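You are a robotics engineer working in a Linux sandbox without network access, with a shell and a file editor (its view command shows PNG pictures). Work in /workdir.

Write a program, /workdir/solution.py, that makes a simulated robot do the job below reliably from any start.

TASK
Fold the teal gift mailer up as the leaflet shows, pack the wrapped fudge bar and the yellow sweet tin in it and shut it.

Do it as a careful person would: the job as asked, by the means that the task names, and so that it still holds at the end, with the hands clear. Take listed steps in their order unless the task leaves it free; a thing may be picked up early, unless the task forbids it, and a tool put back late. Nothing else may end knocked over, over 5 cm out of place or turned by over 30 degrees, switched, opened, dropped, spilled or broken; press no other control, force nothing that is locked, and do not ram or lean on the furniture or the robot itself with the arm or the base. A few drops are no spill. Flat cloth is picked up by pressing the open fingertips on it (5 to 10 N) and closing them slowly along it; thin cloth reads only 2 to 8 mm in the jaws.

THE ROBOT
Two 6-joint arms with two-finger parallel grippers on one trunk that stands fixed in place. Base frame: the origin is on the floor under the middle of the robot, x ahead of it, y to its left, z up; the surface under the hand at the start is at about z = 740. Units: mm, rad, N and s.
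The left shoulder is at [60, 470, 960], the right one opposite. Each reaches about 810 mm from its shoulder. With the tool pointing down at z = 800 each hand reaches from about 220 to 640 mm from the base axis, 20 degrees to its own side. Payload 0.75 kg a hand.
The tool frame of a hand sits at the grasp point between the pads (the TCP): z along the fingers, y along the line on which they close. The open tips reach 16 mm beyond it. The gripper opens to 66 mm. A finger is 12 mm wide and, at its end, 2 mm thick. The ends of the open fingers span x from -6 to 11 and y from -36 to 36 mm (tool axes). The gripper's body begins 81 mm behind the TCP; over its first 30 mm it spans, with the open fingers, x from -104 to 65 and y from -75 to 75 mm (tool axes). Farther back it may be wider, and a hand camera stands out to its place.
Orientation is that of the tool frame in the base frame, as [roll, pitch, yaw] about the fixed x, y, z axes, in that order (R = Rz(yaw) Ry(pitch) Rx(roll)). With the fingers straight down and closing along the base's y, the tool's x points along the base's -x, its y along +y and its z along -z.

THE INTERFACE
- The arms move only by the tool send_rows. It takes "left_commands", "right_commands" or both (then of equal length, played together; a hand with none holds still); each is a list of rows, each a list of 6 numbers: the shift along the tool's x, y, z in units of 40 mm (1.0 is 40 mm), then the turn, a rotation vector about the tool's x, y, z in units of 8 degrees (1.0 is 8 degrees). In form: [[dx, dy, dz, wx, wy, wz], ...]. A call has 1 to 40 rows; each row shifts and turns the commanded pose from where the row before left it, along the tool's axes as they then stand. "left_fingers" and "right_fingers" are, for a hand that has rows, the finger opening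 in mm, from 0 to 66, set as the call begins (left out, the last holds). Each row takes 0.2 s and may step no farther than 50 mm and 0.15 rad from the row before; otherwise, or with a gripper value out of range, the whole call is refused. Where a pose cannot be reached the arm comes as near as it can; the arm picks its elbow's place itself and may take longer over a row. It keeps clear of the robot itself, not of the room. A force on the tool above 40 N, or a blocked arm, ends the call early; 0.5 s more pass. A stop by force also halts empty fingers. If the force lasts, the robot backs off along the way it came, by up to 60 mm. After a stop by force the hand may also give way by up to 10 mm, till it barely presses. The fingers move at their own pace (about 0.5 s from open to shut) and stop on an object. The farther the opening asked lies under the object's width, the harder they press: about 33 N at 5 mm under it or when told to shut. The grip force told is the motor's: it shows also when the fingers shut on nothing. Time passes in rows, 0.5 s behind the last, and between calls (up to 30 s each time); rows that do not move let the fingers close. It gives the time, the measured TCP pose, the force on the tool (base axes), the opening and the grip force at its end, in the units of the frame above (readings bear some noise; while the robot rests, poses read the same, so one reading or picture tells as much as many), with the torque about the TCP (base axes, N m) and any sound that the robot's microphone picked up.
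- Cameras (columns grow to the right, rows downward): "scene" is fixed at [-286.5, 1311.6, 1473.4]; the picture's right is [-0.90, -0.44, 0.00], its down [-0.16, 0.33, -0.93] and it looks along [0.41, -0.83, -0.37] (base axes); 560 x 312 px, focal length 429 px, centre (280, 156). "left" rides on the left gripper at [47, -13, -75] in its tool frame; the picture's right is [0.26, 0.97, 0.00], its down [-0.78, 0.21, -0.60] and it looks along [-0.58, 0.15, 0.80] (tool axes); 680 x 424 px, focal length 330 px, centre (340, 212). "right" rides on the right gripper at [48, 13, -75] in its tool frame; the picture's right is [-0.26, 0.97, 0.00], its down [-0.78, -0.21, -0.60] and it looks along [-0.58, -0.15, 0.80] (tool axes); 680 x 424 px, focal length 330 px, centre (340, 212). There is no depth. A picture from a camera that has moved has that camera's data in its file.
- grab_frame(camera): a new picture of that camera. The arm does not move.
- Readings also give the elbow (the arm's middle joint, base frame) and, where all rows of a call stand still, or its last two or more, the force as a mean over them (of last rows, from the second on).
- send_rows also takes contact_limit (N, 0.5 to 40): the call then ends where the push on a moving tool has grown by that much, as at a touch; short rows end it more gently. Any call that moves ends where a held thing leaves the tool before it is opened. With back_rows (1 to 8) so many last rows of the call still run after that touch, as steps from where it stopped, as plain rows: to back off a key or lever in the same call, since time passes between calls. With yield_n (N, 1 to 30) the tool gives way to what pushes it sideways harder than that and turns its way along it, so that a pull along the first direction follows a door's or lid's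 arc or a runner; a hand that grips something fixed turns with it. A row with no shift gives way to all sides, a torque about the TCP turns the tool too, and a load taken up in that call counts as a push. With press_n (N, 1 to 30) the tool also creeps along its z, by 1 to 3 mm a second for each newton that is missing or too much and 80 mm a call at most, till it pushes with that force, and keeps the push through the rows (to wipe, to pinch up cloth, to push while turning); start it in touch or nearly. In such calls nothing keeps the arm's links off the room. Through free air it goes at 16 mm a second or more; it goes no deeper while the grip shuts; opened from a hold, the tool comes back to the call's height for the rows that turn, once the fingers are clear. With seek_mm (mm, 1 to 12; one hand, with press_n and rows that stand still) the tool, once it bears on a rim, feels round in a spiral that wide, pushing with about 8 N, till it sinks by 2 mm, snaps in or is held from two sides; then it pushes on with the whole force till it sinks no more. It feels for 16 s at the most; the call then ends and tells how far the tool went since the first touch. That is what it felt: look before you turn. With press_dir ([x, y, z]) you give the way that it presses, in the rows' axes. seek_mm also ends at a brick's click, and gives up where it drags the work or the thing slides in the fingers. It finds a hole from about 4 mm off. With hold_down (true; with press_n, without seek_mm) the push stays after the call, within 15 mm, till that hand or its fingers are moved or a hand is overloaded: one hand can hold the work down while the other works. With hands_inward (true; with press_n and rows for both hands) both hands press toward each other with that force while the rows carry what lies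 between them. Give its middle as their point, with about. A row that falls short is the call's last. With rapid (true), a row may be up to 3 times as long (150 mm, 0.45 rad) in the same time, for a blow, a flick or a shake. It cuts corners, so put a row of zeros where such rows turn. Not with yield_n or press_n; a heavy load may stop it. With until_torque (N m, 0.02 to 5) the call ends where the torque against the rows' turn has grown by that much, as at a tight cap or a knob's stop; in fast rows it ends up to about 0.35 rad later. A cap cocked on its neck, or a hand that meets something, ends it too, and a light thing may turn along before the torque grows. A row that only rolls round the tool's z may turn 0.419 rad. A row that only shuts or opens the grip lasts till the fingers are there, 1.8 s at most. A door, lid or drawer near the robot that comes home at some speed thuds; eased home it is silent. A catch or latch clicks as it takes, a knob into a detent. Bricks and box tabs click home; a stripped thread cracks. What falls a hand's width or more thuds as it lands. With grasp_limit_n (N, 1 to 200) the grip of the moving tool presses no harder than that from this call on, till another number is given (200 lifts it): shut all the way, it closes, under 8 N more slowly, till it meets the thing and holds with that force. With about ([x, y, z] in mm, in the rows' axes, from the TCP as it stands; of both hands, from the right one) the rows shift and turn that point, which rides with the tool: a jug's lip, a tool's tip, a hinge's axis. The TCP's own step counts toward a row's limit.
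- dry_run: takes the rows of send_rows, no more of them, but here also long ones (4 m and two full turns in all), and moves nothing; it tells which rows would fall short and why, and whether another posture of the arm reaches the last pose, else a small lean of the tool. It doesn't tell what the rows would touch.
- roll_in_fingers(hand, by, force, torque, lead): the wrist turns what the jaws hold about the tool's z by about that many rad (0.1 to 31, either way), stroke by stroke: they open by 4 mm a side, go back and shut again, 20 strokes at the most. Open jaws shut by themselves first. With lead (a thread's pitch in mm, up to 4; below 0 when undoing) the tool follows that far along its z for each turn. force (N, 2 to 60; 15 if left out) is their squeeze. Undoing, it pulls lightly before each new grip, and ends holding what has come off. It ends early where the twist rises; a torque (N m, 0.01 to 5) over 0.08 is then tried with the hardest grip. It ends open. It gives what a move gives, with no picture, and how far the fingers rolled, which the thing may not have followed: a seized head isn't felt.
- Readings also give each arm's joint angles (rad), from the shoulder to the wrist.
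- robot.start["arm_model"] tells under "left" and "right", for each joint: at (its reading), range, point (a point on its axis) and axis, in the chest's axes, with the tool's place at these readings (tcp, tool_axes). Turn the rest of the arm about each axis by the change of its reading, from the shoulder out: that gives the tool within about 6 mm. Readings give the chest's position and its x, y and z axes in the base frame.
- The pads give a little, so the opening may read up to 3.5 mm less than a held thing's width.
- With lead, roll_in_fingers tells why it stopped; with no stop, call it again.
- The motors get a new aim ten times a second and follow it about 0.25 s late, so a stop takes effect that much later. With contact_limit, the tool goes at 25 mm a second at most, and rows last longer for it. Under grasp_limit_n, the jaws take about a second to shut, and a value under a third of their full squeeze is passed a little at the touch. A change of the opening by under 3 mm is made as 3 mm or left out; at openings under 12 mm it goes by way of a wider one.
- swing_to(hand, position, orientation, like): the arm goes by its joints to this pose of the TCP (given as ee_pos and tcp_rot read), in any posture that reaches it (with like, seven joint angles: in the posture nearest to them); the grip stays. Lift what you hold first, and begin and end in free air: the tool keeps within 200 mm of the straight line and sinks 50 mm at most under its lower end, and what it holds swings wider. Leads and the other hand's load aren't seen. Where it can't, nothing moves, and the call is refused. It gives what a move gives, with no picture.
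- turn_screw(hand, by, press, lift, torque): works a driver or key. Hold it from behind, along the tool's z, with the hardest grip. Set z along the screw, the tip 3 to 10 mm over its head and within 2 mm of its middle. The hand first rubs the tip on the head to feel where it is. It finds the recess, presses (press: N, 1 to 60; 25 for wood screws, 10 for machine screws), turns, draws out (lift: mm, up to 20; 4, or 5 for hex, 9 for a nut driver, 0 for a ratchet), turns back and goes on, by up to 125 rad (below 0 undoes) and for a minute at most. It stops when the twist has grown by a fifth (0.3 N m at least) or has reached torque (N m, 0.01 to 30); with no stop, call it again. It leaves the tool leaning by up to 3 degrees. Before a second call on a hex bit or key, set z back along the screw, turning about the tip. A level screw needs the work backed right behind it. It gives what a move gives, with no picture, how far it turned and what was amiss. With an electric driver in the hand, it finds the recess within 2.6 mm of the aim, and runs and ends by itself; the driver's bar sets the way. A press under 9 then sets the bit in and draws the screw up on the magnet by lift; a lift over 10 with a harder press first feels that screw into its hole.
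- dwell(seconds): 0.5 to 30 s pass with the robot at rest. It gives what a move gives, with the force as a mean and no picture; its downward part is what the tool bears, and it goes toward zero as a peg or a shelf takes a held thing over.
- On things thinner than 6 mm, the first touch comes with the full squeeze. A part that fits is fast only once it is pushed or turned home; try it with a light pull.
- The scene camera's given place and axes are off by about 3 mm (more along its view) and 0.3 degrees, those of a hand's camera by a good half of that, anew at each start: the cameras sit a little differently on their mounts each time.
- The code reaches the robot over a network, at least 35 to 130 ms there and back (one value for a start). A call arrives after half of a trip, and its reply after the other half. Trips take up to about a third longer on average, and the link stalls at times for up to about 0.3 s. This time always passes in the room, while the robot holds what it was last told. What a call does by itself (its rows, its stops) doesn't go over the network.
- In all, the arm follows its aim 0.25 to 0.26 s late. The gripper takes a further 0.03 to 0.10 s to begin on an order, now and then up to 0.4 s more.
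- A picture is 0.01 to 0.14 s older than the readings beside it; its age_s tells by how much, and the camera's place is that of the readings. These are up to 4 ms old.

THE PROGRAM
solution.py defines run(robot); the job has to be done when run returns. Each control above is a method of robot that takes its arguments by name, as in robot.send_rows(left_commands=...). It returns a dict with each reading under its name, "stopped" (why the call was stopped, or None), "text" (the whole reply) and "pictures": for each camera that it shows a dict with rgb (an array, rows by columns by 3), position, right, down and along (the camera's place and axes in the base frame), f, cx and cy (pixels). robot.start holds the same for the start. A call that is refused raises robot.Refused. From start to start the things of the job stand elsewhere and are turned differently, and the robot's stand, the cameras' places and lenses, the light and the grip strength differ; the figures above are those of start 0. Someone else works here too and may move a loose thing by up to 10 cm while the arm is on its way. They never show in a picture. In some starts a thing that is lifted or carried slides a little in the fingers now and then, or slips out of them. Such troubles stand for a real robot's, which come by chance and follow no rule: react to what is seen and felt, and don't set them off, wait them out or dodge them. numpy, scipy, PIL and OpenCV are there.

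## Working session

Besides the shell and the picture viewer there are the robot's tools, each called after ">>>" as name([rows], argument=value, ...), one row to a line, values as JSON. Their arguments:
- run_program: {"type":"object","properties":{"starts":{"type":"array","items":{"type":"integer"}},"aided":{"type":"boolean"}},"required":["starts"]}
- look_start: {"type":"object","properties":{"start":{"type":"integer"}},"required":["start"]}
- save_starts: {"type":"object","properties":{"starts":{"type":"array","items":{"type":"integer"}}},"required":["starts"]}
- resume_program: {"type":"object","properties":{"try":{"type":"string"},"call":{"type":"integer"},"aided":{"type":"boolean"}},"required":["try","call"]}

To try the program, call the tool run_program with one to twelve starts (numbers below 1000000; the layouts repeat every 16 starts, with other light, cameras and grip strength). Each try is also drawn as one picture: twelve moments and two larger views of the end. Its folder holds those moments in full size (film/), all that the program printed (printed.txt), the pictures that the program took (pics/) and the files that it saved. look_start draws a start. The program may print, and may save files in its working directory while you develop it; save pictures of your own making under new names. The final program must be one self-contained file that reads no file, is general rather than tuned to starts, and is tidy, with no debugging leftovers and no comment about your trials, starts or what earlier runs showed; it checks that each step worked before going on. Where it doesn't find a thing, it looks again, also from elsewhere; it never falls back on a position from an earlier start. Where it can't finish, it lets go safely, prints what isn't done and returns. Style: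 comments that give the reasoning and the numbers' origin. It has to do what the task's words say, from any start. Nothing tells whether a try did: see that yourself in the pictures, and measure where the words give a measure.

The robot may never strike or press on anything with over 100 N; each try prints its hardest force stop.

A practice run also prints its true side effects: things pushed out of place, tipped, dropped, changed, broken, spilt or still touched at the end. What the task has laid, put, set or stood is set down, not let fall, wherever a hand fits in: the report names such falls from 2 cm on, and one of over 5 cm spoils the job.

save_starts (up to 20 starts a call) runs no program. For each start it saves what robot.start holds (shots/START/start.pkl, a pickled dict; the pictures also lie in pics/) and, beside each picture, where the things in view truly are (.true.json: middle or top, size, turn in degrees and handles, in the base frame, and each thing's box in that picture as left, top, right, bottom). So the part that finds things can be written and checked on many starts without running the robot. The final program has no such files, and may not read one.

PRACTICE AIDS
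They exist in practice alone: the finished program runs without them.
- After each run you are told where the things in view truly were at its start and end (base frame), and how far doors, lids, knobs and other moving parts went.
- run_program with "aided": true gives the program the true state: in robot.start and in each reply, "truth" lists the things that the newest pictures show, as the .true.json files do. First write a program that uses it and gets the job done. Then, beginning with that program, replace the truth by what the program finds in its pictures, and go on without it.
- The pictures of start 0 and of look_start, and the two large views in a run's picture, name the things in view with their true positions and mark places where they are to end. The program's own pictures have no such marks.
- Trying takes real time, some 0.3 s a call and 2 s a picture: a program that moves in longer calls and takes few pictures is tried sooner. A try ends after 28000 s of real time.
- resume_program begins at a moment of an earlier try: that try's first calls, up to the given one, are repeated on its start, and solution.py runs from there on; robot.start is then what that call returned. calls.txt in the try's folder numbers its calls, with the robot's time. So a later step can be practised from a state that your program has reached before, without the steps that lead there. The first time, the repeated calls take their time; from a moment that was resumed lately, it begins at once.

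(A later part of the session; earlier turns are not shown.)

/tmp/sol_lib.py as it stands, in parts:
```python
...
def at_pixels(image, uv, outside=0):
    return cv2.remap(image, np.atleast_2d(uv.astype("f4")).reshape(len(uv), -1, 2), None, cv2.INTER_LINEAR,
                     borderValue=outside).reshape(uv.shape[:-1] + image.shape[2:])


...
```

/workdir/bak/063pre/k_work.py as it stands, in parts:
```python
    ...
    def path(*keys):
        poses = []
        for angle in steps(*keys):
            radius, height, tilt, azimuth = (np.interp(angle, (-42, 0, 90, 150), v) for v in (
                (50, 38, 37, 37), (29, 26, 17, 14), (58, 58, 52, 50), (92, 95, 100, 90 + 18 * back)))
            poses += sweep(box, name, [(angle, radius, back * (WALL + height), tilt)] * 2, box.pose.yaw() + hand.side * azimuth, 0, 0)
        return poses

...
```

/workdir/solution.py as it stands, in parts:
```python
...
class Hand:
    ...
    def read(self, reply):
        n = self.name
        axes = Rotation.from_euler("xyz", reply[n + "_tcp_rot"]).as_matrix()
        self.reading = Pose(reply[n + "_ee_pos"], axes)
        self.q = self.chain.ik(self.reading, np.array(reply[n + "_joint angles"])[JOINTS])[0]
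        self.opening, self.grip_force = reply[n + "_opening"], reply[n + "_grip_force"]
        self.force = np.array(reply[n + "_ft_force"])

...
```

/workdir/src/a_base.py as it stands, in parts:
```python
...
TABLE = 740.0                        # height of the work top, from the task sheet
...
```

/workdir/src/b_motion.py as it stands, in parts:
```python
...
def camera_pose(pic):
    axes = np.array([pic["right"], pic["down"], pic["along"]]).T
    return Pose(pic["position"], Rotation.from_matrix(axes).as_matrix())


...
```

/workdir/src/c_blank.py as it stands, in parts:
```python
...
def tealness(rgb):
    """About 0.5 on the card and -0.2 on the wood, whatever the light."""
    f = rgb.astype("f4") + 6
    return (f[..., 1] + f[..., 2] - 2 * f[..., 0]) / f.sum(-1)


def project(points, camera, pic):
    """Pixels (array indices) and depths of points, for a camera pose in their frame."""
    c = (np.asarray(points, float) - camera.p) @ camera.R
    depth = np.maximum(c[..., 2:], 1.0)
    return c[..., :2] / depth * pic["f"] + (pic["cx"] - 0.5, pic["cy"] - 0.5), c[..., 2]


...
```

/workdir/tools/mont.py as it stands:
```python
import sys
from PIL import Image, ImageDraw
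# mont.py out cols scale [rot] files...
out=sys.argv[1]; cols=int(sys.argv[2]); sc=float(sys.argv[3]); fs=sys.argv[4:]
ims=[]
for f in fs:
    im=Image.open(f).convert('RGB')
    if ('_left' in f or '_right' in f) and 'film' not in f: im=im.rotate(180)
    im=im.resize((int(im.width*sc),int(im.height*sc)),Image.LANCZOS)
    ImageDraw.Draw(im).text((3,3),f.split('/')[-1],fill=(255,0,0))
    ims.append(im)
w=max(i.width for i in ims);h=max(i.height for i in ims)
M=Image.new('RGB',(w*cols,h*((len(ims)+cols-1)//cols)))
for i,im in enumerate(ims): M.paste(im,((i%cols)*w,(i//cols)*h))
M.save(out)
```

```bash
cd /workdir; P=runs/096_start128/pics; ls $P/*.png | tr '\n' ' '; python tools/mont.py /tmp/a.png 3 0.62 $P/000_scene.png $(ls $P/*_right.png); sed -n '1,/^def search_blank/p' src/c_blank.py | grep -n "def tealness" -A32; sed -n '/^def search_blank/,/^def [a-z]/p' src/c_blank.py; P=runs/096_start127/pics; ls $P/*.png | tail -14 | tr '\n' ' '; tail -32 runs/096_start127/calls.txt | tr '\n' ';'
```

```text
runs/096_start128/pics/000_left.png runs/096_start128/pics/000_right.png runs/096_start128/pics/000_scene.png runs/096_start128/pics/003_right.png runs/096_start128/pics/006_right.png runs/096_start128/pics/008_right.png 18:def tealness(rgb):
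19-    """About 0.5 on the card and -0.2 on the wood, whatever the light."""
20-    f = rgb.astype("f4") + 6
21-    return (f[..., 1] + f[..., 2] - 2 * f[..., 0]) / f.sum(-1)
22-
23-
24-def project(points, camera, pic):
25-    """Pixels (array indices) and depths of points, for a camera pose in their frame."""
26-    c = (np.asarray(points, float) - camera.p) @ camera.R
27-    depth = np.maximum(c[..., 2:], 1.0)
28-    return c[..., :2] / depth * pic["f"] + (pic["cx"] - 0.5, pic["cy"] - 0.5), c[..., 2]
29-
30-
31-def rays(pixels, pic):
32-    uv = (np.asarray(pixels, float) + 0.5 - (pic["cx"], pic["cy"])) / pic["f"]
33-    return np.c_[uv, np.ones(len(uv))]
34-
35-
36-def on_plane(directions, camera, height):
37-    """Where a camera's rays meet a level plane."""
38-    d = directions @ camera.R.T
39-    return camera.p + d * ((height - camera.p[2]) / np.minimum(d[:, 2], -0.05))[:, None]
40-
41-
42-def pixels_of(mask, most):
43-    v, u = np.nonzero(mask)
44-    pick = np.linspace(0, len(u) - 1, min(most, len(u))).astype(int)
45-    return np.c_[u[pick], v[pick]]
46-
47-
48-def finger_corners(sign, opening):
49-    """Corners of a finger's hull in the tool frame, measured with the other hand's camera."""
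50-    out = []
def search_blank(pic, camera):
    """Best pose of the flat blank for one picture, from no guess; with its mean misfit in mm."""
    points = [on_plane(r, camera, TABLE + CARD) for r in blank_rays(pic)]
    if len(points[0]) < 100:
        return None, np.inf
    middle = np.median(points[1], 0)

    def residual(x):
        back = flat(*x).inv()
        return misfit(*(back @ p for p in points))

    seeds = [(*(middle - rz(yaw) @ (dx, dy, 0))[:2], yaw)
             for yaw in range(-180, 180, 12) for dx in range(-60, 181, 30) for dy in range(-120, 121, 30)]
    seeds.sort(key=lambda x: np.minimum(np.abs(residual(x)), 40).mean())
    fits = [least_squares(residual, x, loss="cauchy", f_scale=6, max_nfev=25).x for x in seeds[:5]]
    scores = [np.minimum(np.abs(residual(x)), 20).mean() for x in fits]
    return flat(*fits[int(np.argmin(scores))]), min(scores)


def nudged(camera, x):
runs/096_start127/pics/287_right.png runs/096_start127/pics/297_right.png runs/096_start127/pics/302_right.png runs/096_start127/pics/313_right.png runs/096_start127/pics/315_right.png runs/096_start127/pics/319_right.png runs/096_start127/pics/348_right.png runs/096_start127/pics/350_right.png runs/096_start127/pics/364_right.png runs/096_start127/pics/366_right.png runs/096_start127/pics/368_right.png runs/096_start127/pics/371_right.png runs/096_start127/pics/373_right.png runs/096_start127/pics/375_right.png 303 703.2 s send_rows;304 703.4 s grab_frame;305 711.0 s send_rows;306 714.0 s send_rows;307 716.5 s send_rows;308 717.3 s send_rows;309 722.0 s send_rows;310 724.1 s send_rows;311 726.5 s send_rows;312 728.5 s send_rows;313 729.8 s send_rows;314 730.9 s send_rows;315 732.7 s send_rows;316 737.0 s send_rows;317 737.1 s grab_frame;318 741.9 s send_rows;319 742.0 s grab_frame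;320 746.4 s send_rows;321 746.6 s grab_frame;322 751.1 s send_rows;323 751.3 s grab_frame;324 756.6 s send_rows;325 756.7 s grab_frame;326 762.5 s send_rows;327 762.6 s grab_frame;328 764.7 s send_rows;329 765.9 s send_rows;330 767.8 s send_rows;331 768.6 s send_rows;332 769.6 s send_rows;333 773.7 s send_rows;334 777.6 s send_rows;
```

View /tmp/a.png

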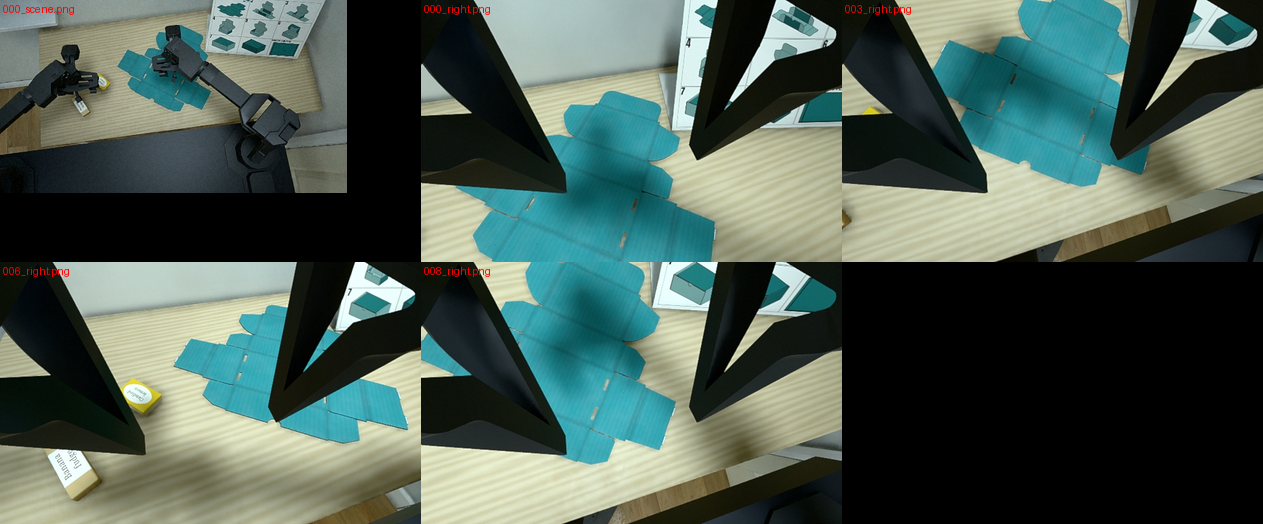

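```bash
cd /workdir; sed -n '/^def card_and_wood/,/^def misfit/p' src/c_blank.py; grep -n "tealness\|card_and_wood" src/*.py | grep -v "^src/c_blank.py:18"; cat > /tmp/cw.py <<'E'
import sys,json,glob; sys.path.insert(0,'/workdir')
from solution import *
from PIL import Image
def load(f):
    p=json.load(open(f[:-4]+'.json')); p['rgb']=np.array(Image.open(f).convert('RGB')); p['size']=p['rgb'].shape[:2]; p.setdefault('opening',66); return p
E
cat > /tmp/cw2.py <<'E'
exec(open('/tmp/cw.py').read())
for n in ('000_scene','003_right','006_right','008_right'):
    p=load('/workdir/runs/096_start128/pics/%s.png'%n); t=tealness(cv2.GaussianBlur(p['rgb'],(0,0),1)); b=p['rgb'].max(-1)>90
    print(n,np.histogram(t[b],np.arange(-.3,.81,.05))[0]//100)
E
python /tmp/cw2.py
```

```text
def card_and_wood(pic):
    """Masks of the mailer (without the leaflet's small drawings) and of what clearly is not card."""
    soft = cv2.GaussianBlur(pic["rgb"], (0, 0), 1.2)
    teal, bright, seen = tealness(soft), soft.max(-1), ~finger_mask(pic)
    card = ndi.binary_opening((teal > 0.25) & (bright > 30) & seen, np.ones((3, 3)))
    labels, _ = ndi.label(card)
    sizes = np.bincount(labels.ravel())
    sizes[0] = 0
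    return (sizes > 0.1 * sizes.max())[labels] & card, (teal < -0.05) & (bright > 50) & seen


def outline_distance():
    """Signed distance to the blank's outline, as a function of points in its frame."""
    mask = np.zeros((900, 900), "u1")
    cv2.fillPoly(mask, [np.round((OUTLINE[:, ::-1] + 450) * 16).astype("i4")], 1, shift=4)
    field = ndi.distance_transform_edt(1 - mask) - ndi.distance_transform_edt(mask)
    return lambda p: ndi.map_coordinates(field, (p[:, :2] + 450).T, order=1, mode="nearest")


DISTANCE = outline_distance()


def blank_rays(pic):
    """Rays through the card's rim, through the card, and through the wood around it."""
    card, wood = card_and_wood(pic)
    rim = card & ~ndi.binary_erosion(card, border_value=1) & ndi.binary_dilation(wood, iterations=4)
    around = wood & (ndi.distance_transform_edt(~card) < 40)
    return [rays(pixels_of(m, n), pic) for m, n in ((rim, 300), (card, 200), (around, 200))]


def misfit(rim, card, wood):
src/c_blank.py:67:def card_and_wood(pic):
src/c_blank.py:70:    teal, bright, seen = tealness(soft), soft.max(-1), ~finger_mask(pic)
src/c_blank.py:91:    card, wood = card_and_wood(pic)
src/c_blank.py:147:    teal, colour = tealness(line), line[..., 1:].mean(-1) - line[..., 0]
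src/d_survey.py:39:        if score < 5 and card_and_wood(pic)[0].sum() > 25000:     # half of the blank, at this distance
src/g_sight.py:66:        teal, bright, seen = tealness(self.soft), self.soft.max(-1), self.hidden == 0
src/g_sight.py:112:        teal, colour = tealness(line), line[..., 1:].mean(-1) - line[..., 0]
src/h_things.py:37:    plain = (tealness(view.soft) < 0.12) & (soft.max(-1) > 45) & (view.hidden == 0)
000_scene [  0  14   8   8 373 117 210 192  16   7  13   2   2   1   2   3   7  28
  23   7   3   0]
003_right [  8  31  15  17 353 657  17  51   5   4   5   3   3   3   5  22 180 176
  86  87  25   5]
006_right [  8   4   4  63 720 469 268 104   5   7  13   3   4   4   7  33 174  88
   6   0   0   0]
008_right [  9  26  19  21 377 568  31  77   6   6  16   4   4   5   7  30 178 156
  84  80  61  10]
```

```bash
cd /workdir; P=runs/096_start127/pics; python tools/mont.py /tmp/b.png 3 0.62 $P/350_right.png $P/364_right.png $P/366_right.png $P/368_right.png $P/371_right.png $P/375_right.png; cat src/g_sight.py
```

```text
# ---------------------------------------------------------------- seeing the half-folded mailer
# The hinged model is laid over a picture and moved till its outline lies on the teal card's.
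# Its state is x, y, yaw and the angle of each hinge.

def panel_rims(step=4.0):
    """Points along all panels' outlines, the outward direction at each, and its panel's number."""
    rows = []
    for k, (_, _, _, outline) in enumerate(PANELS.values()):
        turn = np.sign(np.cross(outline, np.roll(outline, -1, 0))[:, 2].sum())
        for a, b in zip(outline, np.roll(outline, -1, 0)):
            along = unit(b - a)
            rows += [(*a + along * u, *np.cross(along, UP) * turn, k)
                     for u in np.arange(2, np.linalg.norm(b - a) - 1.9, step)]
    rows = np.array(rows)
    return rows[:, :3], rows[:, 3:6], rows[:, 6].astype(int)


def carried_by(name):
    return [name] + carried_by(PANELS[name][0]) if name else []


RIM, RIM_OUT, RIM_PANEL = panel_rims()
CORNERS = np.vstack([panel[3] for panel in PANELS.values()])
CORNER_PANEL = np.repeat(np.arange(len(PANELS)), [len(panel[3]) for panel in PANELS.values()])
CREASE, CREASE_AXIS = np.array([(crease, np.cross(out, UP)) for _, crease, out, _ in PANELS.values()]).swapaxes(0, 1)
MOVES = np.array([[hinge in carried_by(name) for hinge in HINGES] for name in PANELS])
CAMERA_SPREAD = np.full(6, 1.0)      # what calibration leaves of a camera's error, in the units of nudged()
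POOR_FIT = 0.03                      # share of unexplained pixels; a true fit leaves under 0.01


def state_of(box):
    return np.r_[box.pose.p[:2], box.pose.yaw(), [box.angles[name] for name in HINGES]]


def mailer_of(x):
    return Mailer(flat(*x[:3]), dict(zip(HINGES, x[3:])))


def on_faces(points, panel, frames, eye):
    """Where points of the blank's middle plane lie on the face that their panel turns to the eye."""
    p, R = frames
    side = np.sign(((eye - p) * R[:, :, 2]).sum(1) - CARD / 2)
    return np.einsum("nij,nj->ni", R[panel], points) + (p + R[:, :, 2] * side[:, None] * CARD / 2)[panel]


def at_pixels(image, uv, outside=0):
    return cv2.remap(image, np.atleast_2d(uv.astype("f4")).reshape(len(uv), -1, 2), None, cv2.INTER_LINEAR,
                     borderValue=outside).reshape(uv.shape[:-1] + image.shape[2:])


class View:
    """What a camera sees, or would see, from one pose; both grippers hide part of it."""

    def __init__(self, pic, camera, fingers, other):
        self.pic, self.camera, self.hidden = pic, camera, fingers.astype("u1")
        centres, radii = other
        for uv, depth, radius in zip(*project(centres, camera, pic), radii):
            if depth > radius:
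                cv2.circle(self.hidden, uv.astype(int).tolist(), int(pic["f"] * (radius + 4) / depth), 1, -1)

    def develop(self):
        """Sort the picture into card, clearly not card, and too dark or hidden to tell."""
        self.soft = cv2.GaussianBlur(self.pic["rgb"].astype("f4"), (0, 0), 0.9)
        teal, bright, seen = tealness(self.soft), self.soft.max(-1), self.hidden == 0
        self.card, self.clear = (teal > 0.22) & (bright > 22) & seen, (teal < 0.04) & (bright > 50) & seen
        self.votes = cv2.resize(self.clear.astype("f4") - self.card, None, fx=0.25, fy=0.25, interpolation=cv2.INTER_AREA)
        return self

    def shadow(self, frames, camera, shrink=1):
        """The pixels that the model covers."""
        uv = project(on_faces(CORNERS, CORNER_PANEL, frames, camera.p), camera, self.pic)[0]
        uv = np.clip(((uv + 0.5) / shrink - 0.5) * 16, -1e5, 1e5).astype("i4")
        mask = np.zeros(np.array(self.hidden.shape) // shrink, "u1")
        for k in range(len(PANELS)):
            cv2.fillPoly(mask, [uv[CORNER_PANEL == k]], 1, shift=4)
        return mask

    def mismatch(self, frames):
        """Pixels of background under the model, less those of card."""
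        return 16 * float(self.votes[self.shadow(frames, self.camera, 4) > 0].sum())

    def outline(self, frames, camera):
        """The rim points on the model's outline: pixel, outward direction, and how far each
        moves that way for a unit of each number of the state and of the camera's nudge."""
        p, R = frames
        points = on_faces(RIM, RIM_PANEL, frames, camera.p)
        outward = np.einsum("nij,nj->ni", R[RIM_PANEL], RIM_OUT)
        uv, depth = project(points, camera, self.pic)
        along = project(points + np.cross(outward, R[RIM_PANEL, :, 2]), camera, self.pic)[0] - uv
        across = along[:, ::-1] * (1, -1) / np.maximum(np.linalg.norm(along, axis=1), 1e-6)[:, None]
        across *= np.sign(((project(points + outward, camera, self.pic)[0] - uv) * across).sum(1))[:, None]
        line = uv[:, None] + across[:, None] * vec(-4, -2, 2.5, 5)[:, None]
        keep = (at_pixels(self.shadow(frames, camera), line) == (1, 1, 0, 0)).all(1)
        keep &= ~at_pixels(self.hidden, line, 1).any(1) & (depth > 50)
        points, uv, depth, across, panel = (a[keep] for a in (points, uv, depth, across, RIM_PANEL))
        middle = (self.pic["cx"], self.pic["cy"])
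        pull = np.c_[across * self.pic["f"], -(across * (uv - middle)).sum(1)] @ camera.R.T / depth[:, None]
        moment = np.cross(points, pull)
        axes, creases = np.einsum("nij,nj->ni", R, CREASE_AXIS), np.einsum("nij,nj->ni", R, CREASE) + p
        axes[0], creases[0] = UP, p[0]
        turns = np.radians(moment @ axes.T + pull @ np.cross(creases, axes).T)
        turns[:, 1:] *= MOVES[panel]
        return uv, across, np.c_[pull[:, :2], turns], -np.c_[pull, np.cross(points - camera.p, pull) / 300]

    def offsets(self, uv, across, reach):
        """How far outward from each pixel the card truly ends; nan where no end is seen within reach."""
        ticks = np.arange(-reach - 3, reach + 3.01, 0.5)
        grid = uv[:, None] + across[:, None] * ticks[:, None]
        line = at_pixels(self.soft, grid)
        teal, colour = tealness(line), line[..., 1:].mean(-1) - line[..., 0]
        # an end: the colour falls most steeply here, with card 3 px before and none 3 px after
        fall = colour[:, 4:-8] - colour[:, 8:-4]
        ends = (teal[:, :-12] > 0.2) & (teal[:, 12:] < 0.06) & (at_pixels(self.hidden, grid, 1)[:, 12:] == 0)
        peak = ends & (fall >= np.roll(fall, 1, 1)) & (fall > np.roll(fall, -1, 1)) & (fall > 10)
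        peak[:, [0, -1]] = False
        best = np.argmin(np.where(peak, np.abs(ticks[6:-6]) - fall / 40, np.inf), 1)
        return np.where(peak.any(1), ticks[6:-6][best], np.nan)


def refine(views, x, prior, spread, reaches):
    """Gauss-Newton steps that lay the outline on the edges seen. Returns the state, the cameras and its spread."""
    size, x = len(x), np.r_[x, np.zeros(6 * len(views))]
    prior, spread = np.r_[prior, np.zeros(6 * len(views))], np.r_[spread, np.tile(CAMERA_SPREAD, len(views))]
    for reach in reaches:
        frames, knowledge, pull = mailer_of(x).frames(), np.diag(spread ** -2), (prior - x) / spread ** 2
        for i, view in enumerate(views):
            own = np.r_[:size, size + 6 * i:size + 6 * i + 6]
            uv, across, by_state, by_camera = view.outline(frames, nudged(view.camera, x[own[size:]]))
            off = view.offsets(uv, across, reach) if len(uv) else np.zeros(0)
            jac, off = np.c_[by_state, by_camera][np.isfinite(off)], off[np.isfinite(off)]
            # errors along one edge go together, so each point counts as 2.5 px; far ones count less
            weight = 1 / 2.5 ** 2 / (1 + (3 * off / reach) ** 2)
            knowledge[np.ix_(own, own)] += jac.T * weight @ jac
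            pull[own] += jac.T * weight @ off
        x = x + np.linalg.solve(knowledge, pull)
    cameras = [nudged(view.camera, nudge) for view, nudge in zip(views, x[size:].reshape(-1, 6))]
    return x[:size], cameras, np.linalg.inv(knowledge)[:size, :size]


def unexplained(views, x, cameras):
    """The share of pixels that speak against a state, leaving out a seam of 3 px along its outline."""
    frames, seam, wrong, right = mailer_of(x).frames(), np.ones((7, 7), "u1"), 0, 1
    for view, camera in zip(views, cameras):
        mask = view.shadow(frames, camera)
        labels = ndi.label(view.card)[0]
        joined = np.isin(labels, np.unique(labels[mask > 0])) & view.card       # not the leaflet's drawings
        solid = cv2.morphologyEx(view.clear.astype("u1"), cv2.MORPH_OPEN, seam)    # nor cut edges and slots
        packed = flat(*x[:3]) @ np.mgrid[-50:51:100, -75:76:150, 0:23:22].reshape(3, -1).T      # nor what is packed
        cv2.fillConvexPoly(solid, cv2.convexHull(project(packed, camera, view.pic)[0].astype("i4")), 0)
        wrong += (cv2.erode(mask, seam) & solid).sum() + (joined & (cv2.dilate(mask, seam) == 0)).sum()
        right += (view.card & (mask > 0)).sum()
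    return wrong / (wrong + right)


def fit_mailer(views, guesses, spread):
    """The state that best explains the views, from guesses at it; the first is the likeliest.

    Returns the share of unexplained pixels, the state and its covariance.
    """
    def mismatch(x):
        frames = mailer_of(x).frames()
        return sum(view.mismatch(frames) for view in views)

    def descend(x):
        for size in (16, 8, 4):
            for k in np.flatnonzero(spread > 4).tolist() * 2:
                x = min((x + np.eye(len(x))[k] * size * u * (0.4 if k == 2 else 1) for u in (0, -1, 1)),
                        key=lambda y: mismatch(y) + 20 * (((y - guesses[0]) / spread) ** 2).sum())
        return x

    def polish(x):
        prior = x if np.hypot(*(x - guesses[0])[:2]) > 40 else guesses[0]
        x, cameras, doubt = refine(views, x, prior, spread, (12, 12, 8, 6, 4, 3, 3))
        return unexplained(views, x, cameras), x, doubt

    best = polish(guesses[0])
    if best[0] > 0.004:                # less than one ear's worth
        rivals = [polish(descend(x)) for x in guesses]
        best = min([best] + rivals, key=lambda found: found[0] + 0.002 * (found is not best))
    if best[0] > POOR_FIT:             # someone may have moved it, by up to 10 cm
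        shifts = np.mgrid[-120:121:30, -120:121:30, -40:41:20].reshape(3, -1).T
        seeds = sorted((guesses[0] + np.pad(d, (0, len(HINGES))) for d in shifts), key=mismatch)
        best = min([best] + [polish(descend(x)) for x in seeds[:3]], key=lambda found: found[0])
    return best


def best_view(rig, hand, doubt, wanted, rival, tried):
    """A new pose whose picture would leave the least doubt about the wanted numbers of the state.

    Card in front of card shows no outline, so it must also tell the model from a rival state.
    """
    frames, other, pic = rig.box.frames(), body(rig.other(hand)), dict(hand.lens, hand=hand, opening=66)
    corners = on_faces(CORNERS, CORNER_PANEL, frames, rig.box.pose.p)
    target, fingers, options = (corners.min(0) + corners.max(0)) / 2, finger_mask(pic), []
    for yaw in np.arange(-110, 31, 35) * hand.side:
        for pitch, roll in (-15, 0), (10, -25), (10, 25), (10, 0), (35, 0):
            pose = viewpoint(hand, target, rz(yaw) @ ry(pitch) @ rx(roll) @ DOWN, 310)      # the blank just fits in
            pose.p[0] = max(pose.p[0], 215)                                                # off the robot's chest
            q = hand.solve(pose)[0]
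            camera = hand.camera(q)
            if has_room(rig, hand, pose, 25) and all(np.linalg.norm(camera.p - eye) > 60 for eye in tried):
                view = View(pic, camera, fingers, other)
                jac = np.hstack(view.outline(frames, camera)[2:]) / 2.5
                knowledge = jac.T @ jac + block_diag(np.linalg.inv(doubt), np.diag(CAMERA_SPREAD ** -2))
                unsure = np.log(np.diag(np.linalg.inv(knowledge))[wanted] + 0.5).sum()
                differs = view.shadow(frames, camera, 4) != view.shadow(rival, camera, 4)
                telling = min(16 * (differs & (view.hidden[::4, ::4] == 0)).sum(), 1500)    # pixels; half an ear is plenty
                options.append((unsure - telling / 300 + np.abs(q - hand.aim).max() / 4, pose))
    if not options:
        raise Failed("the %s hand has no view of the mailer" % hand.name)
    return min(options, key=lambda option: option[0])[1]


def take_view(rig, hand):
    other, pic = rig.other(hand), rig.look(hand)
    return View(pic, hand.camera(pic["q"]), finger_mask(pic), balls(other, other.q, other.opening)).develop()


def inspect(rig, hand, expected=None, likely=True):
    """Look at the mailer after a step that should have brought some panels to the expected angles.

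    Updates the model and returns its angles. Without likely, the step was cut short.
    """
    hand = rig.other(hand) if hand.holds else hand
    expected, other = expected or {}, rig.other(hand)
    before, after = state_of(rig.box), state_of(rig.box.folded(expected))
    changed = [3 + HINGES.index(name) for name in expected]
    # A step shoves the mailer by some 15 mm; a folded panel creeps by a few degrees, a flat one stays flat.
    spread = np.r_[15, 15, 8, np.where(np.abs(after[3:]) < 0.5, 0.3, 3)]
    spread[changed] = 15
    guesses = [after, (after + before) / 2, before][::1 if likely else -1] if expected else [after]
    rig.box, rival = mailer_of(guesses[0]), mailer_of(guesses[-1]).frames()
    if not other.holds:
        attempt(rig, lambda: travel(rig, {other: parked(other)}))
    views, tried, doubt = [], [], np.diag(spread ** 2)
    for _ in range(6):
        pose = best_view(rig, hand, doubt, [0, 1, 2] + changed, rival, tried)
        tried.append(hand.camera(hand.solve(pose)[0]).p)
        if not attempt(rig, lambda: travel(rig, {hand: pose}, {hand: 66}, rest=3)):
            continue
        views = views[-1:] + [take_view(rig, hand)]        # older ones may be from before it was moved
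        wrong, x, doubt = fit_mailer(views, guesses, spread)
        if wrong > POOR_FIT:
            doubt = np.diag(spread ** 2)
            continue
        rig.box, sure = mailer_of(x), np.sqrt(np.diag(doubt))
        if len(views) > 1 or (sure[:3].max() < 2.5 and (sure[changed] < 5).all()):
            return rig.box.angles
    raise Failed("the mailer could not be made out")
```

View /tmp/b.png

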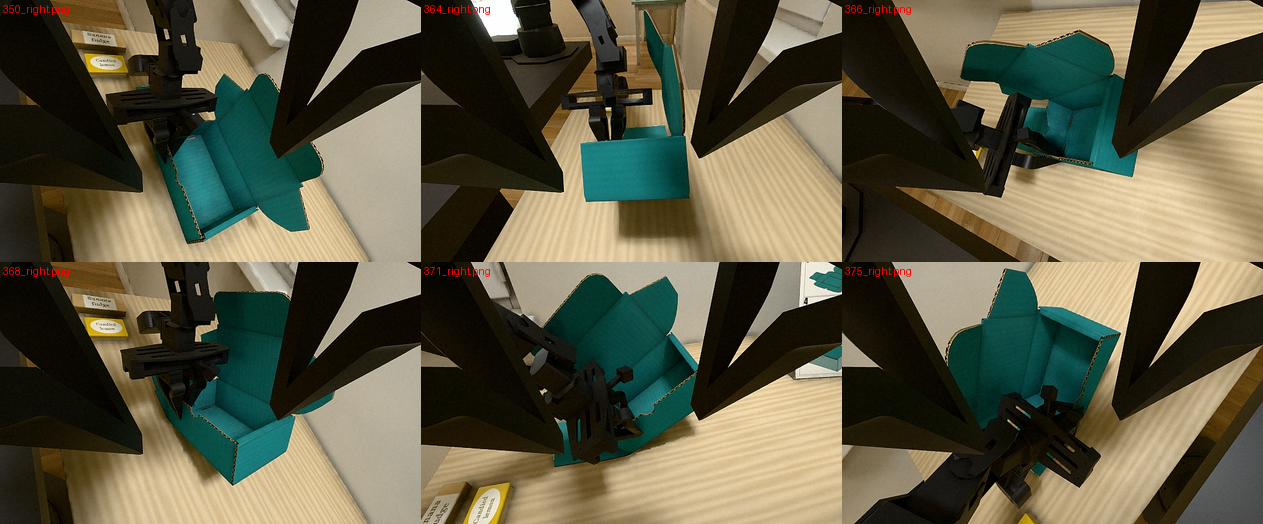

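```bash
cd /workdir; cat > /tmp/cast.py <<'E'
exec(open('/tmp/cw.py').read())
import os,re
seen={}
for d in sorted(glob.glob('/workdir/runs/*_start*'))+sorted(glob.glob('/workdir/shots/*')):
    s=int(re.search(r'(\d+)$',d)[1]); f=d+'/pics/000_right.png'
    if s in seen or not os.path.exists(f) or not os.path.exists(d+'/pics/000_scene.png') or re.search(r'/09[1-4]_',d): continue
    out=[]
    for cam in ('left','right','scene'):
        p=load(d+'/pics/000_%s.png'%cam); c=camera_pose(p)
        uv=project(np.mgrid[250:601:5,-350:351:5,TABLE:TABLE+1].reshape(3,-1).T,c,p)[0]
        col=at_pixels(cv2.GaussianBlur(p['rgb'].astype('f4'),(0,0),2),uv); col=col[col[:,0]>90]
        m=np.median(col/col[:,1:2],0) if len(col) else np.zeros(3)
        out+=[m[0],m[2],len(col),float(np.median(tealness(col))) if len(col) else 0]
    seen[s]=out
A=np.array(list(seen.values())); S=np.array(list(seen)); np.set_printoptions(precision=3,suppress=True,linewidth=150)
print(len(A)); print(np.percentile(A,[0,5,25,50,75,95,100],axis=0))
for k in (3,7): print([(int(S[i]),round(A[i,k],3)) for i in np.argsort(-A[:,k])[:6]],[(int(S[i]),round(A[i,k],3)) for i in np.argsort(A[:,k])[:4]])
E
python /tmp/cast.py; sed -n '/^def roll_side/,$p' src/k_work.py; sed -n '/^def drop_front/,/^def [a-z]/p' src/k_work.py; sed -n 140,156p src/c_blank.py
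```

```text
98
[[   0.       0.       0.      -0.332    0.986    0.721  361.      -0.221    1.002    0.692 2266.      -0.261]
 [   0.       0.       0.      -0.225    1.081    0.729  599.25    -0.2      1.088    0.706 4024.9     -0.224]
 [   1.113    0.719 3349.25    -0.2      1.112    0.752 1036.      -0.184    1.122    0.731 4677.25    -0.195]
 [   1.14     0.744 4043.      -0.175    1.132    0.765 1362.      -0.167    1.139    0.753 5223.5     -0.177]
 [   1.161    0.769 4224.75    -0.153    1.153    0.782 1830.75    -0.145    1.169    0.77  5817.5     -0.157]
 [   1.202    0.793 4797.3      0.       1.175    0.812 2995.35    -0.119    1.205    0.804 6395.9     -0.128]
 [   1.341    0.814 5089.       0.       1.209    0.84  3662.      -0.045    1.258    0.838 7127.      -0.058]]
[(18, np.float64(0.0)), (219, np.float64(0.0)), (209, np.float64(0.0)), (235, np.float64(0.0)), (127, np.float64(0.0)), (123, np.float64(0.0))] [(35, np.float64(-0.332)), (13, np.float64(-0.258)), (206, np.float64(-0.244)), (125, np.float64(-0.239))]
[(128, np.float64(-0.045)), (218, np.float64(-0.075)), (111, np.float64(-0.093)), (2, np.float64(-0.104)), (211, np.float64(-0.118)), (17, np.float64(-0.119))] [(35, np.float64(-0.221)), (13, np.float64(-0.221)), (134, np.float64(-0.206)), (223, np.float64(-0.205))]
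def roll_side(rig, hand):
    """Draw the raised side in over the ears, and close the jaws on it so that its inner wall hangs down."""
    box, holder = rig.box, rig.other(hand)
    rig.move({holder: holder.loaded(holder.holds, -UP * 14)}, 30)
    # The inner finger follows the inner wall's outer face: (y, z, tilt), from the side's cross-section.
    if box.angles["top", hand.side] + box.angles["inner", hand.side] < 60:
        opening, keys = 55, [(190, 80, 15), (140, 96, 19), (100, 104, 24), (70, 100, 26), (48, 84, 28), (42, 68, 28)]
    else:                                     # rolled before and sprung out, it leans lower
        opening, keys = 45, [(105, 100, 25), (102, 63, 25), (51, 63, 25)]
    travel(rig, {hand: over_side(hand, box, *keys[0], opening)}, {hand: opening})
    rig.move({hand: [over_side(hand, box, *key, opening) for key in keys[1:]]}, 70)
    for y, z, tilt, opening in (42, 46, 15, 50), (50, 30, 0, 40), (61, 32, 0, 29), (71, 36, 0, 19):
        rig.move({hand: over_side(hand, box, y, z, tilt, opening)}, 50, {hand: opening})


def lock_side(rig, hand):
    """Pinch the doubled wall and rock it till its tabs click into the floor's slots."""
    box, heard = rig.box, rig.clicks

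    def tilted(pose, tilt, height):
        return pose.about(Pose(box.pose @ (0, hand.side * 90, height), box.pose.R), rx(hand.side * tilt))

    for _ in range(8):
        rig.move({hand: over_side(hand, box, 80, 38, 0, 10)}, 50, {hand: 16}, rest=1)
        rig.grip({hand: 0}, 3)
        grip = hand.tip()
        if hand.opening > 10:                 # wider than the wall and an ear: the tabs drag on the floor
            rig.move({hand: tilted(grip, -14, 38).moved(UP * 3)}, 40, rest=2)
            rig.move({hand: grip}, 40, rest=1)
        rig.move({hand: hand.loaded(tilted(grip, 18, 62), -UP * 14)}, 40, rest=2)
        rig.move({hand: tilted(grip, 18, 62)}, 30)
        if rig.clicks > heard:
            break
    rig.move({hand: [over_side(hand, box, 70, z, 0, 30) for z in (45, 85)]}, 80, {hand: 30})


def press_top(rig, hand):
    """Push the wall's narrow top down, so that the tabs are home."""
    top = Pose(rig.box.pose @ (-2, hand.side * 82.5, 66), rig.box.pose.R @ ry(-20) @ rz(hand.side * 90) @ DOWN)
    travel(rig, {hand: top.moved(UP * 30)}, {hand: 0})
    press(rig, {hand: top}, 20)
    let_go(rig, [hand], 40)
def drop_front(rig, hand):
    rig.move({hand: hand.holds}, 30)
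    rig.grip({hand: 30}, 3)
    hand.holds = None
    rig.move({hand: backed(hand.goal(), 60)}, 100, free=True)


def carry_box(rig, hand, goal):
    along = project(points + np.cross(normals, UP), camera, pic)[0] - uv
    across = np.c_[along[:, 1], -along[:, 0]] / np.maximum(np.linalg.norm(along, axis=1), 1e-6)[:, None]
    across *= np.sign(((project(points + normals, camera, pic)[0] - uv) * across).sum(1))[:, None]
    ticks = np.arange(-reach - 3, reach + 3.01, 0.5)
    grid = (uv[:, None] + across[:, None] * ticks[:, None]).astype("f4")
    line = cv2.remap(cv2.GaussianBlur(pic["rgb"].astype("f4"), (0, 0), 0.7), grid, None, cv2.INTER_LINEAR)
    hidden = cv2.remap(finger_mask(pic).astype("u1"), grid, None, cv2.INTER_NEAREST, borderValue=1).any(1)
    teal, colour = tealness(line), line[..., 1:].mean(-1) - line[..., 0]
    half = (colour[:, :2].mean(1) + colour[:, -2:].mean(1)) / 2
    k, i = np.argmax(colour < half[:, None], 1).clip(1), np.arange(len(uv))
    offset = ticks[k - 1] + 0.5 * (colour[i, k - 1] - half) / (colour[i, k - 1] - colour[i, k] + 1e-6)
    good = (depth > 0) & ~hidden & (teal[:, 0] > 0.2) & (teal[:, -1] < 0) & (np.abs(offset) <= reach)
    return points[good], (uv + across * offset[:, None])[good], across[good]


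def view_of_blank(pic, camera):
    """Refine a camera pose in the flat blank's frame. Returns it with its whitening matrix, or None."""
```

```bash
cd /workdir && wc -l src/* && cat src/c_blank.py
```

```text
   168 src/a_base.py
   242 src/b_motion.py
   222 src/c_blank.py
   107 src/d_survey.py
   195 src/dev.py
    78 src/e_model.py
   176 src/f_route.py
   251 src/g_sight.py
   164 src/h_things.py
   345 src/k_work.py
   193 src/l_close.py
   220 src/m_job.py
  2361 total


# ---------------------------------------------------------------- the flat blank
# The mailer's frame: origin under the middle of its floor, x toward the lid, y to the left.

CARD = 2.8       # its thickness, as the jaws and the pictures tell it
# Left half of the blank's outline in mm, measured in rectified pictures.
HALF_OUTLINE = np.array([
    (272, 0), (272, 50), (270.3, 58), (265.6, 65.1), (258.4, 69.8), (250, 71.5), (218.5, 71.5), (218.5, 76.7),
    (211.5, 76.7), (194, 128), (161.5, 128), (150, 120.5), (140, 113), (130, 103), (122, 91), (118, 80),
    (117.5, 76.7), (114.2, 76.7), (114.2, 85), (112, 85), (111, 109), (97.5, 133), (60, 133), (56.5, 129),
    (56.5, 85), (54.3, 85), (54.3, 149.3), (50.3, 149.3), (50.3, 156), (48, 215), (-48, 215), (-50.3, 156),
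    (-50.3, 149.3), (-54.3, 149.3), (-54.3, 85), (-56.5, 85), (-56.5, 129), (-60, 133), (-97.5, 133),
    (-111, 109), (-112, 85), (-114.2, 85), (-114.2, 10), (-107, 7), (-104, 0)], float)
OUTLINE = np.vstack([HALF_OUTLINE, (HALF_OUTLINE * (1, -1))[-2:0:-1]])


def tealness(rgb):
    """About 0.5 on the card and -0.2 on the wood, whatever the light."""
    f = rgb.astype("f4") + 6
    return (f[..., 1] + f[..., 2] - 2 * f[..., 0]) / f.sum(-1)


def project(points, camera, pic):
    """Pixels (array indices) and depths of points, for a camera pose in their frame."""
    c = (np.asarray(points, float) - camera.p) @ camera.R
    depth = np.maximum(c[..., 2:], 1.0)
    return c[..., :2] / depth * pic["f"] + (pic["cx"] - 0.5, pic["cy"] - 0.5), c[..., 2]


def rays(pixels, pic):
    uv = (np.asarray(pixels, float) + 0.5 - (pic["cx"], pic["cy"])) / pic["f"]
    return np.c_[uv, np.ones(len(uv))]


def on_plane(directions, camera, height):
    """Where a camera's rays meet a level plane."""
    d = directions @ camera.R.T
    return camera.p + d * ((height - camera.p[2]) / np.minimum(d[:, 2], -0.05))[:, None]


def pixels_of(mask, most):
    v, u = np.nonzero(mask)
    pick = np.linspace(0, len(u) - 1, min(most, len(u))).astype(int)
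    return np.c_[u[pick], v[pick]]


def finger_corners(sign, opening):
    """Corners of a finger's hull in the tool frame, measured with the other hand's camera."""
    out = []
    for z, x0, x1, y0, y1 in ((16, -2, 8.5, 0, 1.5), (-40, -19, 22, 3.5, 22), (-68, -28, 32, 5, 27)):
        out += [(x, sign * (opening / 2 + y), z) for x in (x0, x1) for y in (y0, y1)]
    return np.array(out)


def finger_mask(pic, margin=9):
    """Where a hand camera's own fingers hide the view."""
    mask = np.zeros(pic.get("size") or pic["rgb"].shape[:2], "u1")
    if "hand" in pic:
        for sign in (1, -1):
            uv, _ = project(finger_corners(sign, pic["opening"]), pic["hand"].mount, pic)
            cv2.fillConvexPoly(mask, cv2.convexHull(np.clip(uv, -5000, 5000).astype("i4")), 1)
        mask = cv2.dilate(mask, cv2.getStructuringElement(cv2.MORPH_ELLIPSE, (2 * margin + 1,) * 2))
    return mask > 0


def card_and_wood(pic):
    """Masks of the mailer (without the leaflet's small drawings) and of what clearly is not card."""
    soft = cv2.GaussianBlur(pic["rgb"], (0, 0), 1.2)
    teal, bright, seen = tealness(soft), soft.max(-1), ~finger_mask(pic)
    card = ndi.binary_opening((teal > 0.25) & (bright > 30) & seen, np.ones((3, 3)))
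    labels, _ = ndi.label(card)
    sizes = np.bincount(labels.ravel())
    sizes[0] = 0
    return (sizes > 0.1 * sizes.max())[labels] & card, (teal < -0.05) & (bright > 50) & seen


def outline_distance():
    """Signed distance to the blank's outline, as a function of points in its frame."""
    mask = np.zeros((900, 900), "u1")
    cv2.fillPoly(mask, [np.round((OUTLINE[:, ::-1] + 450) * 16).astype("i4")], 1, shift=4)
    field = ndi.distance_transform_edt(1 - mask) - ndi.distance_transform_edt(mask)
    return lambda p: ndi.map_coordinates(field, (p[:, :2] + 450).T, order=1, mode="nearest")


DISTANCE = outline_distance()


def blank_rays(pic):
    """Rays through the card's rim, through the card, and through the wood around it."""
    card, wood = card_and_wood(pic)
    rim = card & ~ndi.binary_erosion(card, border_value=1) & ndi.binary_dilation(wood, iterations=4)
    around = wood & (ndi.distance_transform_edt(~card) < 40)
    return [rays(pixels_of(m, n), pic) for m, n in ((rim, 300), (card, 200), (around, 200))]


def misfit(rim, card, wood):
    """How far rim points lie off the outline, card points outside it and wood points inside it."""
    return np.r_[DISTANCE(rim), np.maximum(DISTANCE(card), 0), np.minimum(DISTANCE(wood), 0)]


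def search_blank(pic, camera):
    """Best pose of the flat blank for one picture, from no guess; with its mean misfit in mm."""
    points = [on_plane(r, camera, TABLE + CARD) for r in blank_rays(pic)]
    if len(points[0]) < 100:
        return None, np.inf
    middle = np.median(points[1], 0)

    def residual(x):
        back = flat(*x).inv()
        return misfit(*(back @ p for p in points))

    seeds = [(*(middle - rz(yaw) @ (dx, dy, 0))[:2], yaw)
             for yaw in range(-180, 180, 12) for dx in range(-60, 181, 30) for dy in range(-120, 121, 30)]
    seeds.sort(key=lambda x: np.minimum(np.abs(residual(x)), 40).mean())
    fits = [least_squares(residual, x, loss="cauchy", f_scale=6, max_nfev=25).x for x in seeds[:5]]
    scores = [np.minimum(np.abs(residual(x)), 20).mean() for x in fits]
    return flat(*fits[int(np.argmin(scores))]), min(scores)


def nudged(camera, x):
    """A camera pose shifted by x[:3] mm and turned by x[3:] / 300 rad, which moves the view alike."""
    return Pose(camera.p + x[:3], rot(x[3:] / 300) @ camera.R)


def rim_points(step=3.0):
    """Points along the blank's outline, with their outward normals."""
    points, normals = [], []
    for a, b in zip(OUTLINE, np.roll(OUTLINE, -1, 0)):
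        along, length = unit(b - a), np.linalg.norm(b - a)
        for u in np.arange(2, length - 1.9, step):
            points.append((*(a + along * u), CARD))
            normals.append((along[1], -along[0], 0))
    return np.array(points), np.array(normals)


def find_rim(pic, camera, points, normals, reach):
    """Where card turns to wood along each normal, within reach pixels of where it is expected."""
    uv, depth = project(points, camera, pic)
    along = project(points + np.cross(normals, UP), camera, pic)[0] - uv
    across = np.c_[along[:, 1], -along[:, 0]] / np.maximum(np.linalg.norm(along, axis=1), 1e-6)[:, None]
    across *= np.sign(((project(points + normals, camera, pic)[0] - uv) * across).sum(1))[:, None]
    ticks = np.arange(-reach - 3, reach + 3.01, 0.5)
    grid = (uv[:, None] + across[:, None] * ticks[:, None]).astype("f4")
    line = cv2.remap(cv2.GaussianBlur(pic["rgb"].astype("f4"), (0, 0), 0.7), grid, None, cv2.INTER_LINEAR)
    hidden = cv2.remap(finger_mask(pic).astype("u1"), grid, None, cv2.INTER_NEAREST, borderValue=1).any(1)
    teal, colour = tealness(line), line[..., 1:].mean(-1) - line[..., 0]
    half = (colour[:, :2].mean(1) + colour[:, -2:].mean(1)) / 2
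    k, i = np.argmax(colour < half[:, None], 1).clip(1), np.arange(len(uv))
    offset = ticks[k - 1] + 0.5 * (colour[i, k - 1] - half) / (colour[i, k - 1] - colour[i, k] + 1e-6)
    good = (depth > 0) & ~hidden & (teal[:, 0] > 0.2) & (teal[:, -1] < 0) & (np.abs(offset) <= reach)
    return points[good], (uv + across * offset[:, None])[good], across[good]


def view_of_blank(pic, camera):
    """Refine a camera pose in the flat blank's frame. Returns it with its whitening matrix, or None."""
    directions = blank_rays(pic)
    if len(directions[0]) < 100:
        return None

    def rough(x):
        cam = nudged(camera, x)
        return np.r_[misfit(*(on_plane(d, cam, CARD) for d in directions)), x[:3] / 5, x[3:] / 8]

    x = np.zeros(6)
    for scale in (20, 6, 2):
        x = least_squares(rough, x, loss="cauchy", f_scale=scale, x_scale=5, max_nfev=25).x
    camera = nudged(camera, x)
    for reach in (8, 4, 2.5):
        points, found, across = find_rim(pic, camera, *rim_points(), reach)
        if len(points) < 100:
            return None
        fit = least_squares(lambda x: ((project(points, nudged(camera, x), pic)[0] - found) * across).sum(1),
                            np.zeros(6), loss="cauchy", f_scale=reach / 5)
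        camera = nudged(camera, fit.x)
    if np.median(np.abs(fit.fun)) > 0.8:
        return None
    # Errors along one edge go together, so they count as 1.5 px each; the readings add 0.5 mm.
    spread = np.linalg.inv(fit.jac.T @ fit.jac + 1e-4 * np.eye(6)) * 1.5 ** 2 + np.diag([0.25] * 3 + [0.1] * 3)
    return camera, np.linalg.cholesky(np.linalg.inv(spread)).T


# Likely size of an arm's errors: six joint zeros, the camera's shift and turn on its mount (the
# task sheet's figures), and the shift of the arm's foot.
ERROR_SPREAD = np.r_[np.radians([1, 0.7, 0.7, 3, 3, 3]), [2] * 3, np.radians([0.25] * 3), [2.5] * 2]


def fit_arms(hands, views, breaks):
    """Fit joint zeros, camera mounts and the blank's poses to views (picture, camera, whitening).

    The blank lies anew from each view in breaks on. Returns its last pose and the misfit of the whole.
    """
    def apply(x):
        for hand, y in zip(hands, x[:28].reshape(2, 14) * ERROR_SPREAD):
            hand.zero, hand.shift = y[:6], vec(y[12], y[13], 0)
            hand.mount = Pose(hand.mount0.p + y[6:9], rot(y[9:12]) @ hand.mount0.R)
        return [flat(*b) for b in x[28:].reshape(-1, 3)]

    def residual(x):
        blanks, out = apply(x), []
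        for i, (pic, seen, whiten) in enumerate(views):
            camera = blanks[np.searchsorted(breaks, i, "right")].inv() @ pic["hand"].camera(pic["q"])
            out.append(whiten @ np.r_[camera.p - seen.p, 300 * rotvec(camera.R @ seen.R.T)])
        return np.r_[np.ravel(out), x[:28]]

    guesses = [camera_pose(views[i][0]) @ views[i][1].inv() for i in [0] + breaks]
    start = np.r_[np.zeros(28), np.ravel([(*g.p[:2], g.yaw()) for g in guesses])]
    fit = least_squares(residual, start, method="lm", ftol=1e-3)
    return apply(fit.x)[-1], 2 * fit.cost


def calibrate(hands, views):
    """Calibrate the arms, allowing for the blank having been moved between two views."""
    breaks, cost = [], fit_arms(hands, views, [])[1]
    while cost > 9 * len(views) and len(breaks) < 2:       # six numbers a view, each off by about 1
        tries = [sorted(breaks + [i]) for i in range(1, len(views)) if i not in breaks]
        costs = [fit_arms(hands, views, t)[1] for t in tries]
        if min(costs) > cost - 30:                         # three more unknowns explain about 3 by chance
            break
        breaks, cost = tries[int(np.argmin(costs))], min(costs)
    blank, cost = fit_arms(hands, views, breaks)
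    return blank, cost / len(views)
```

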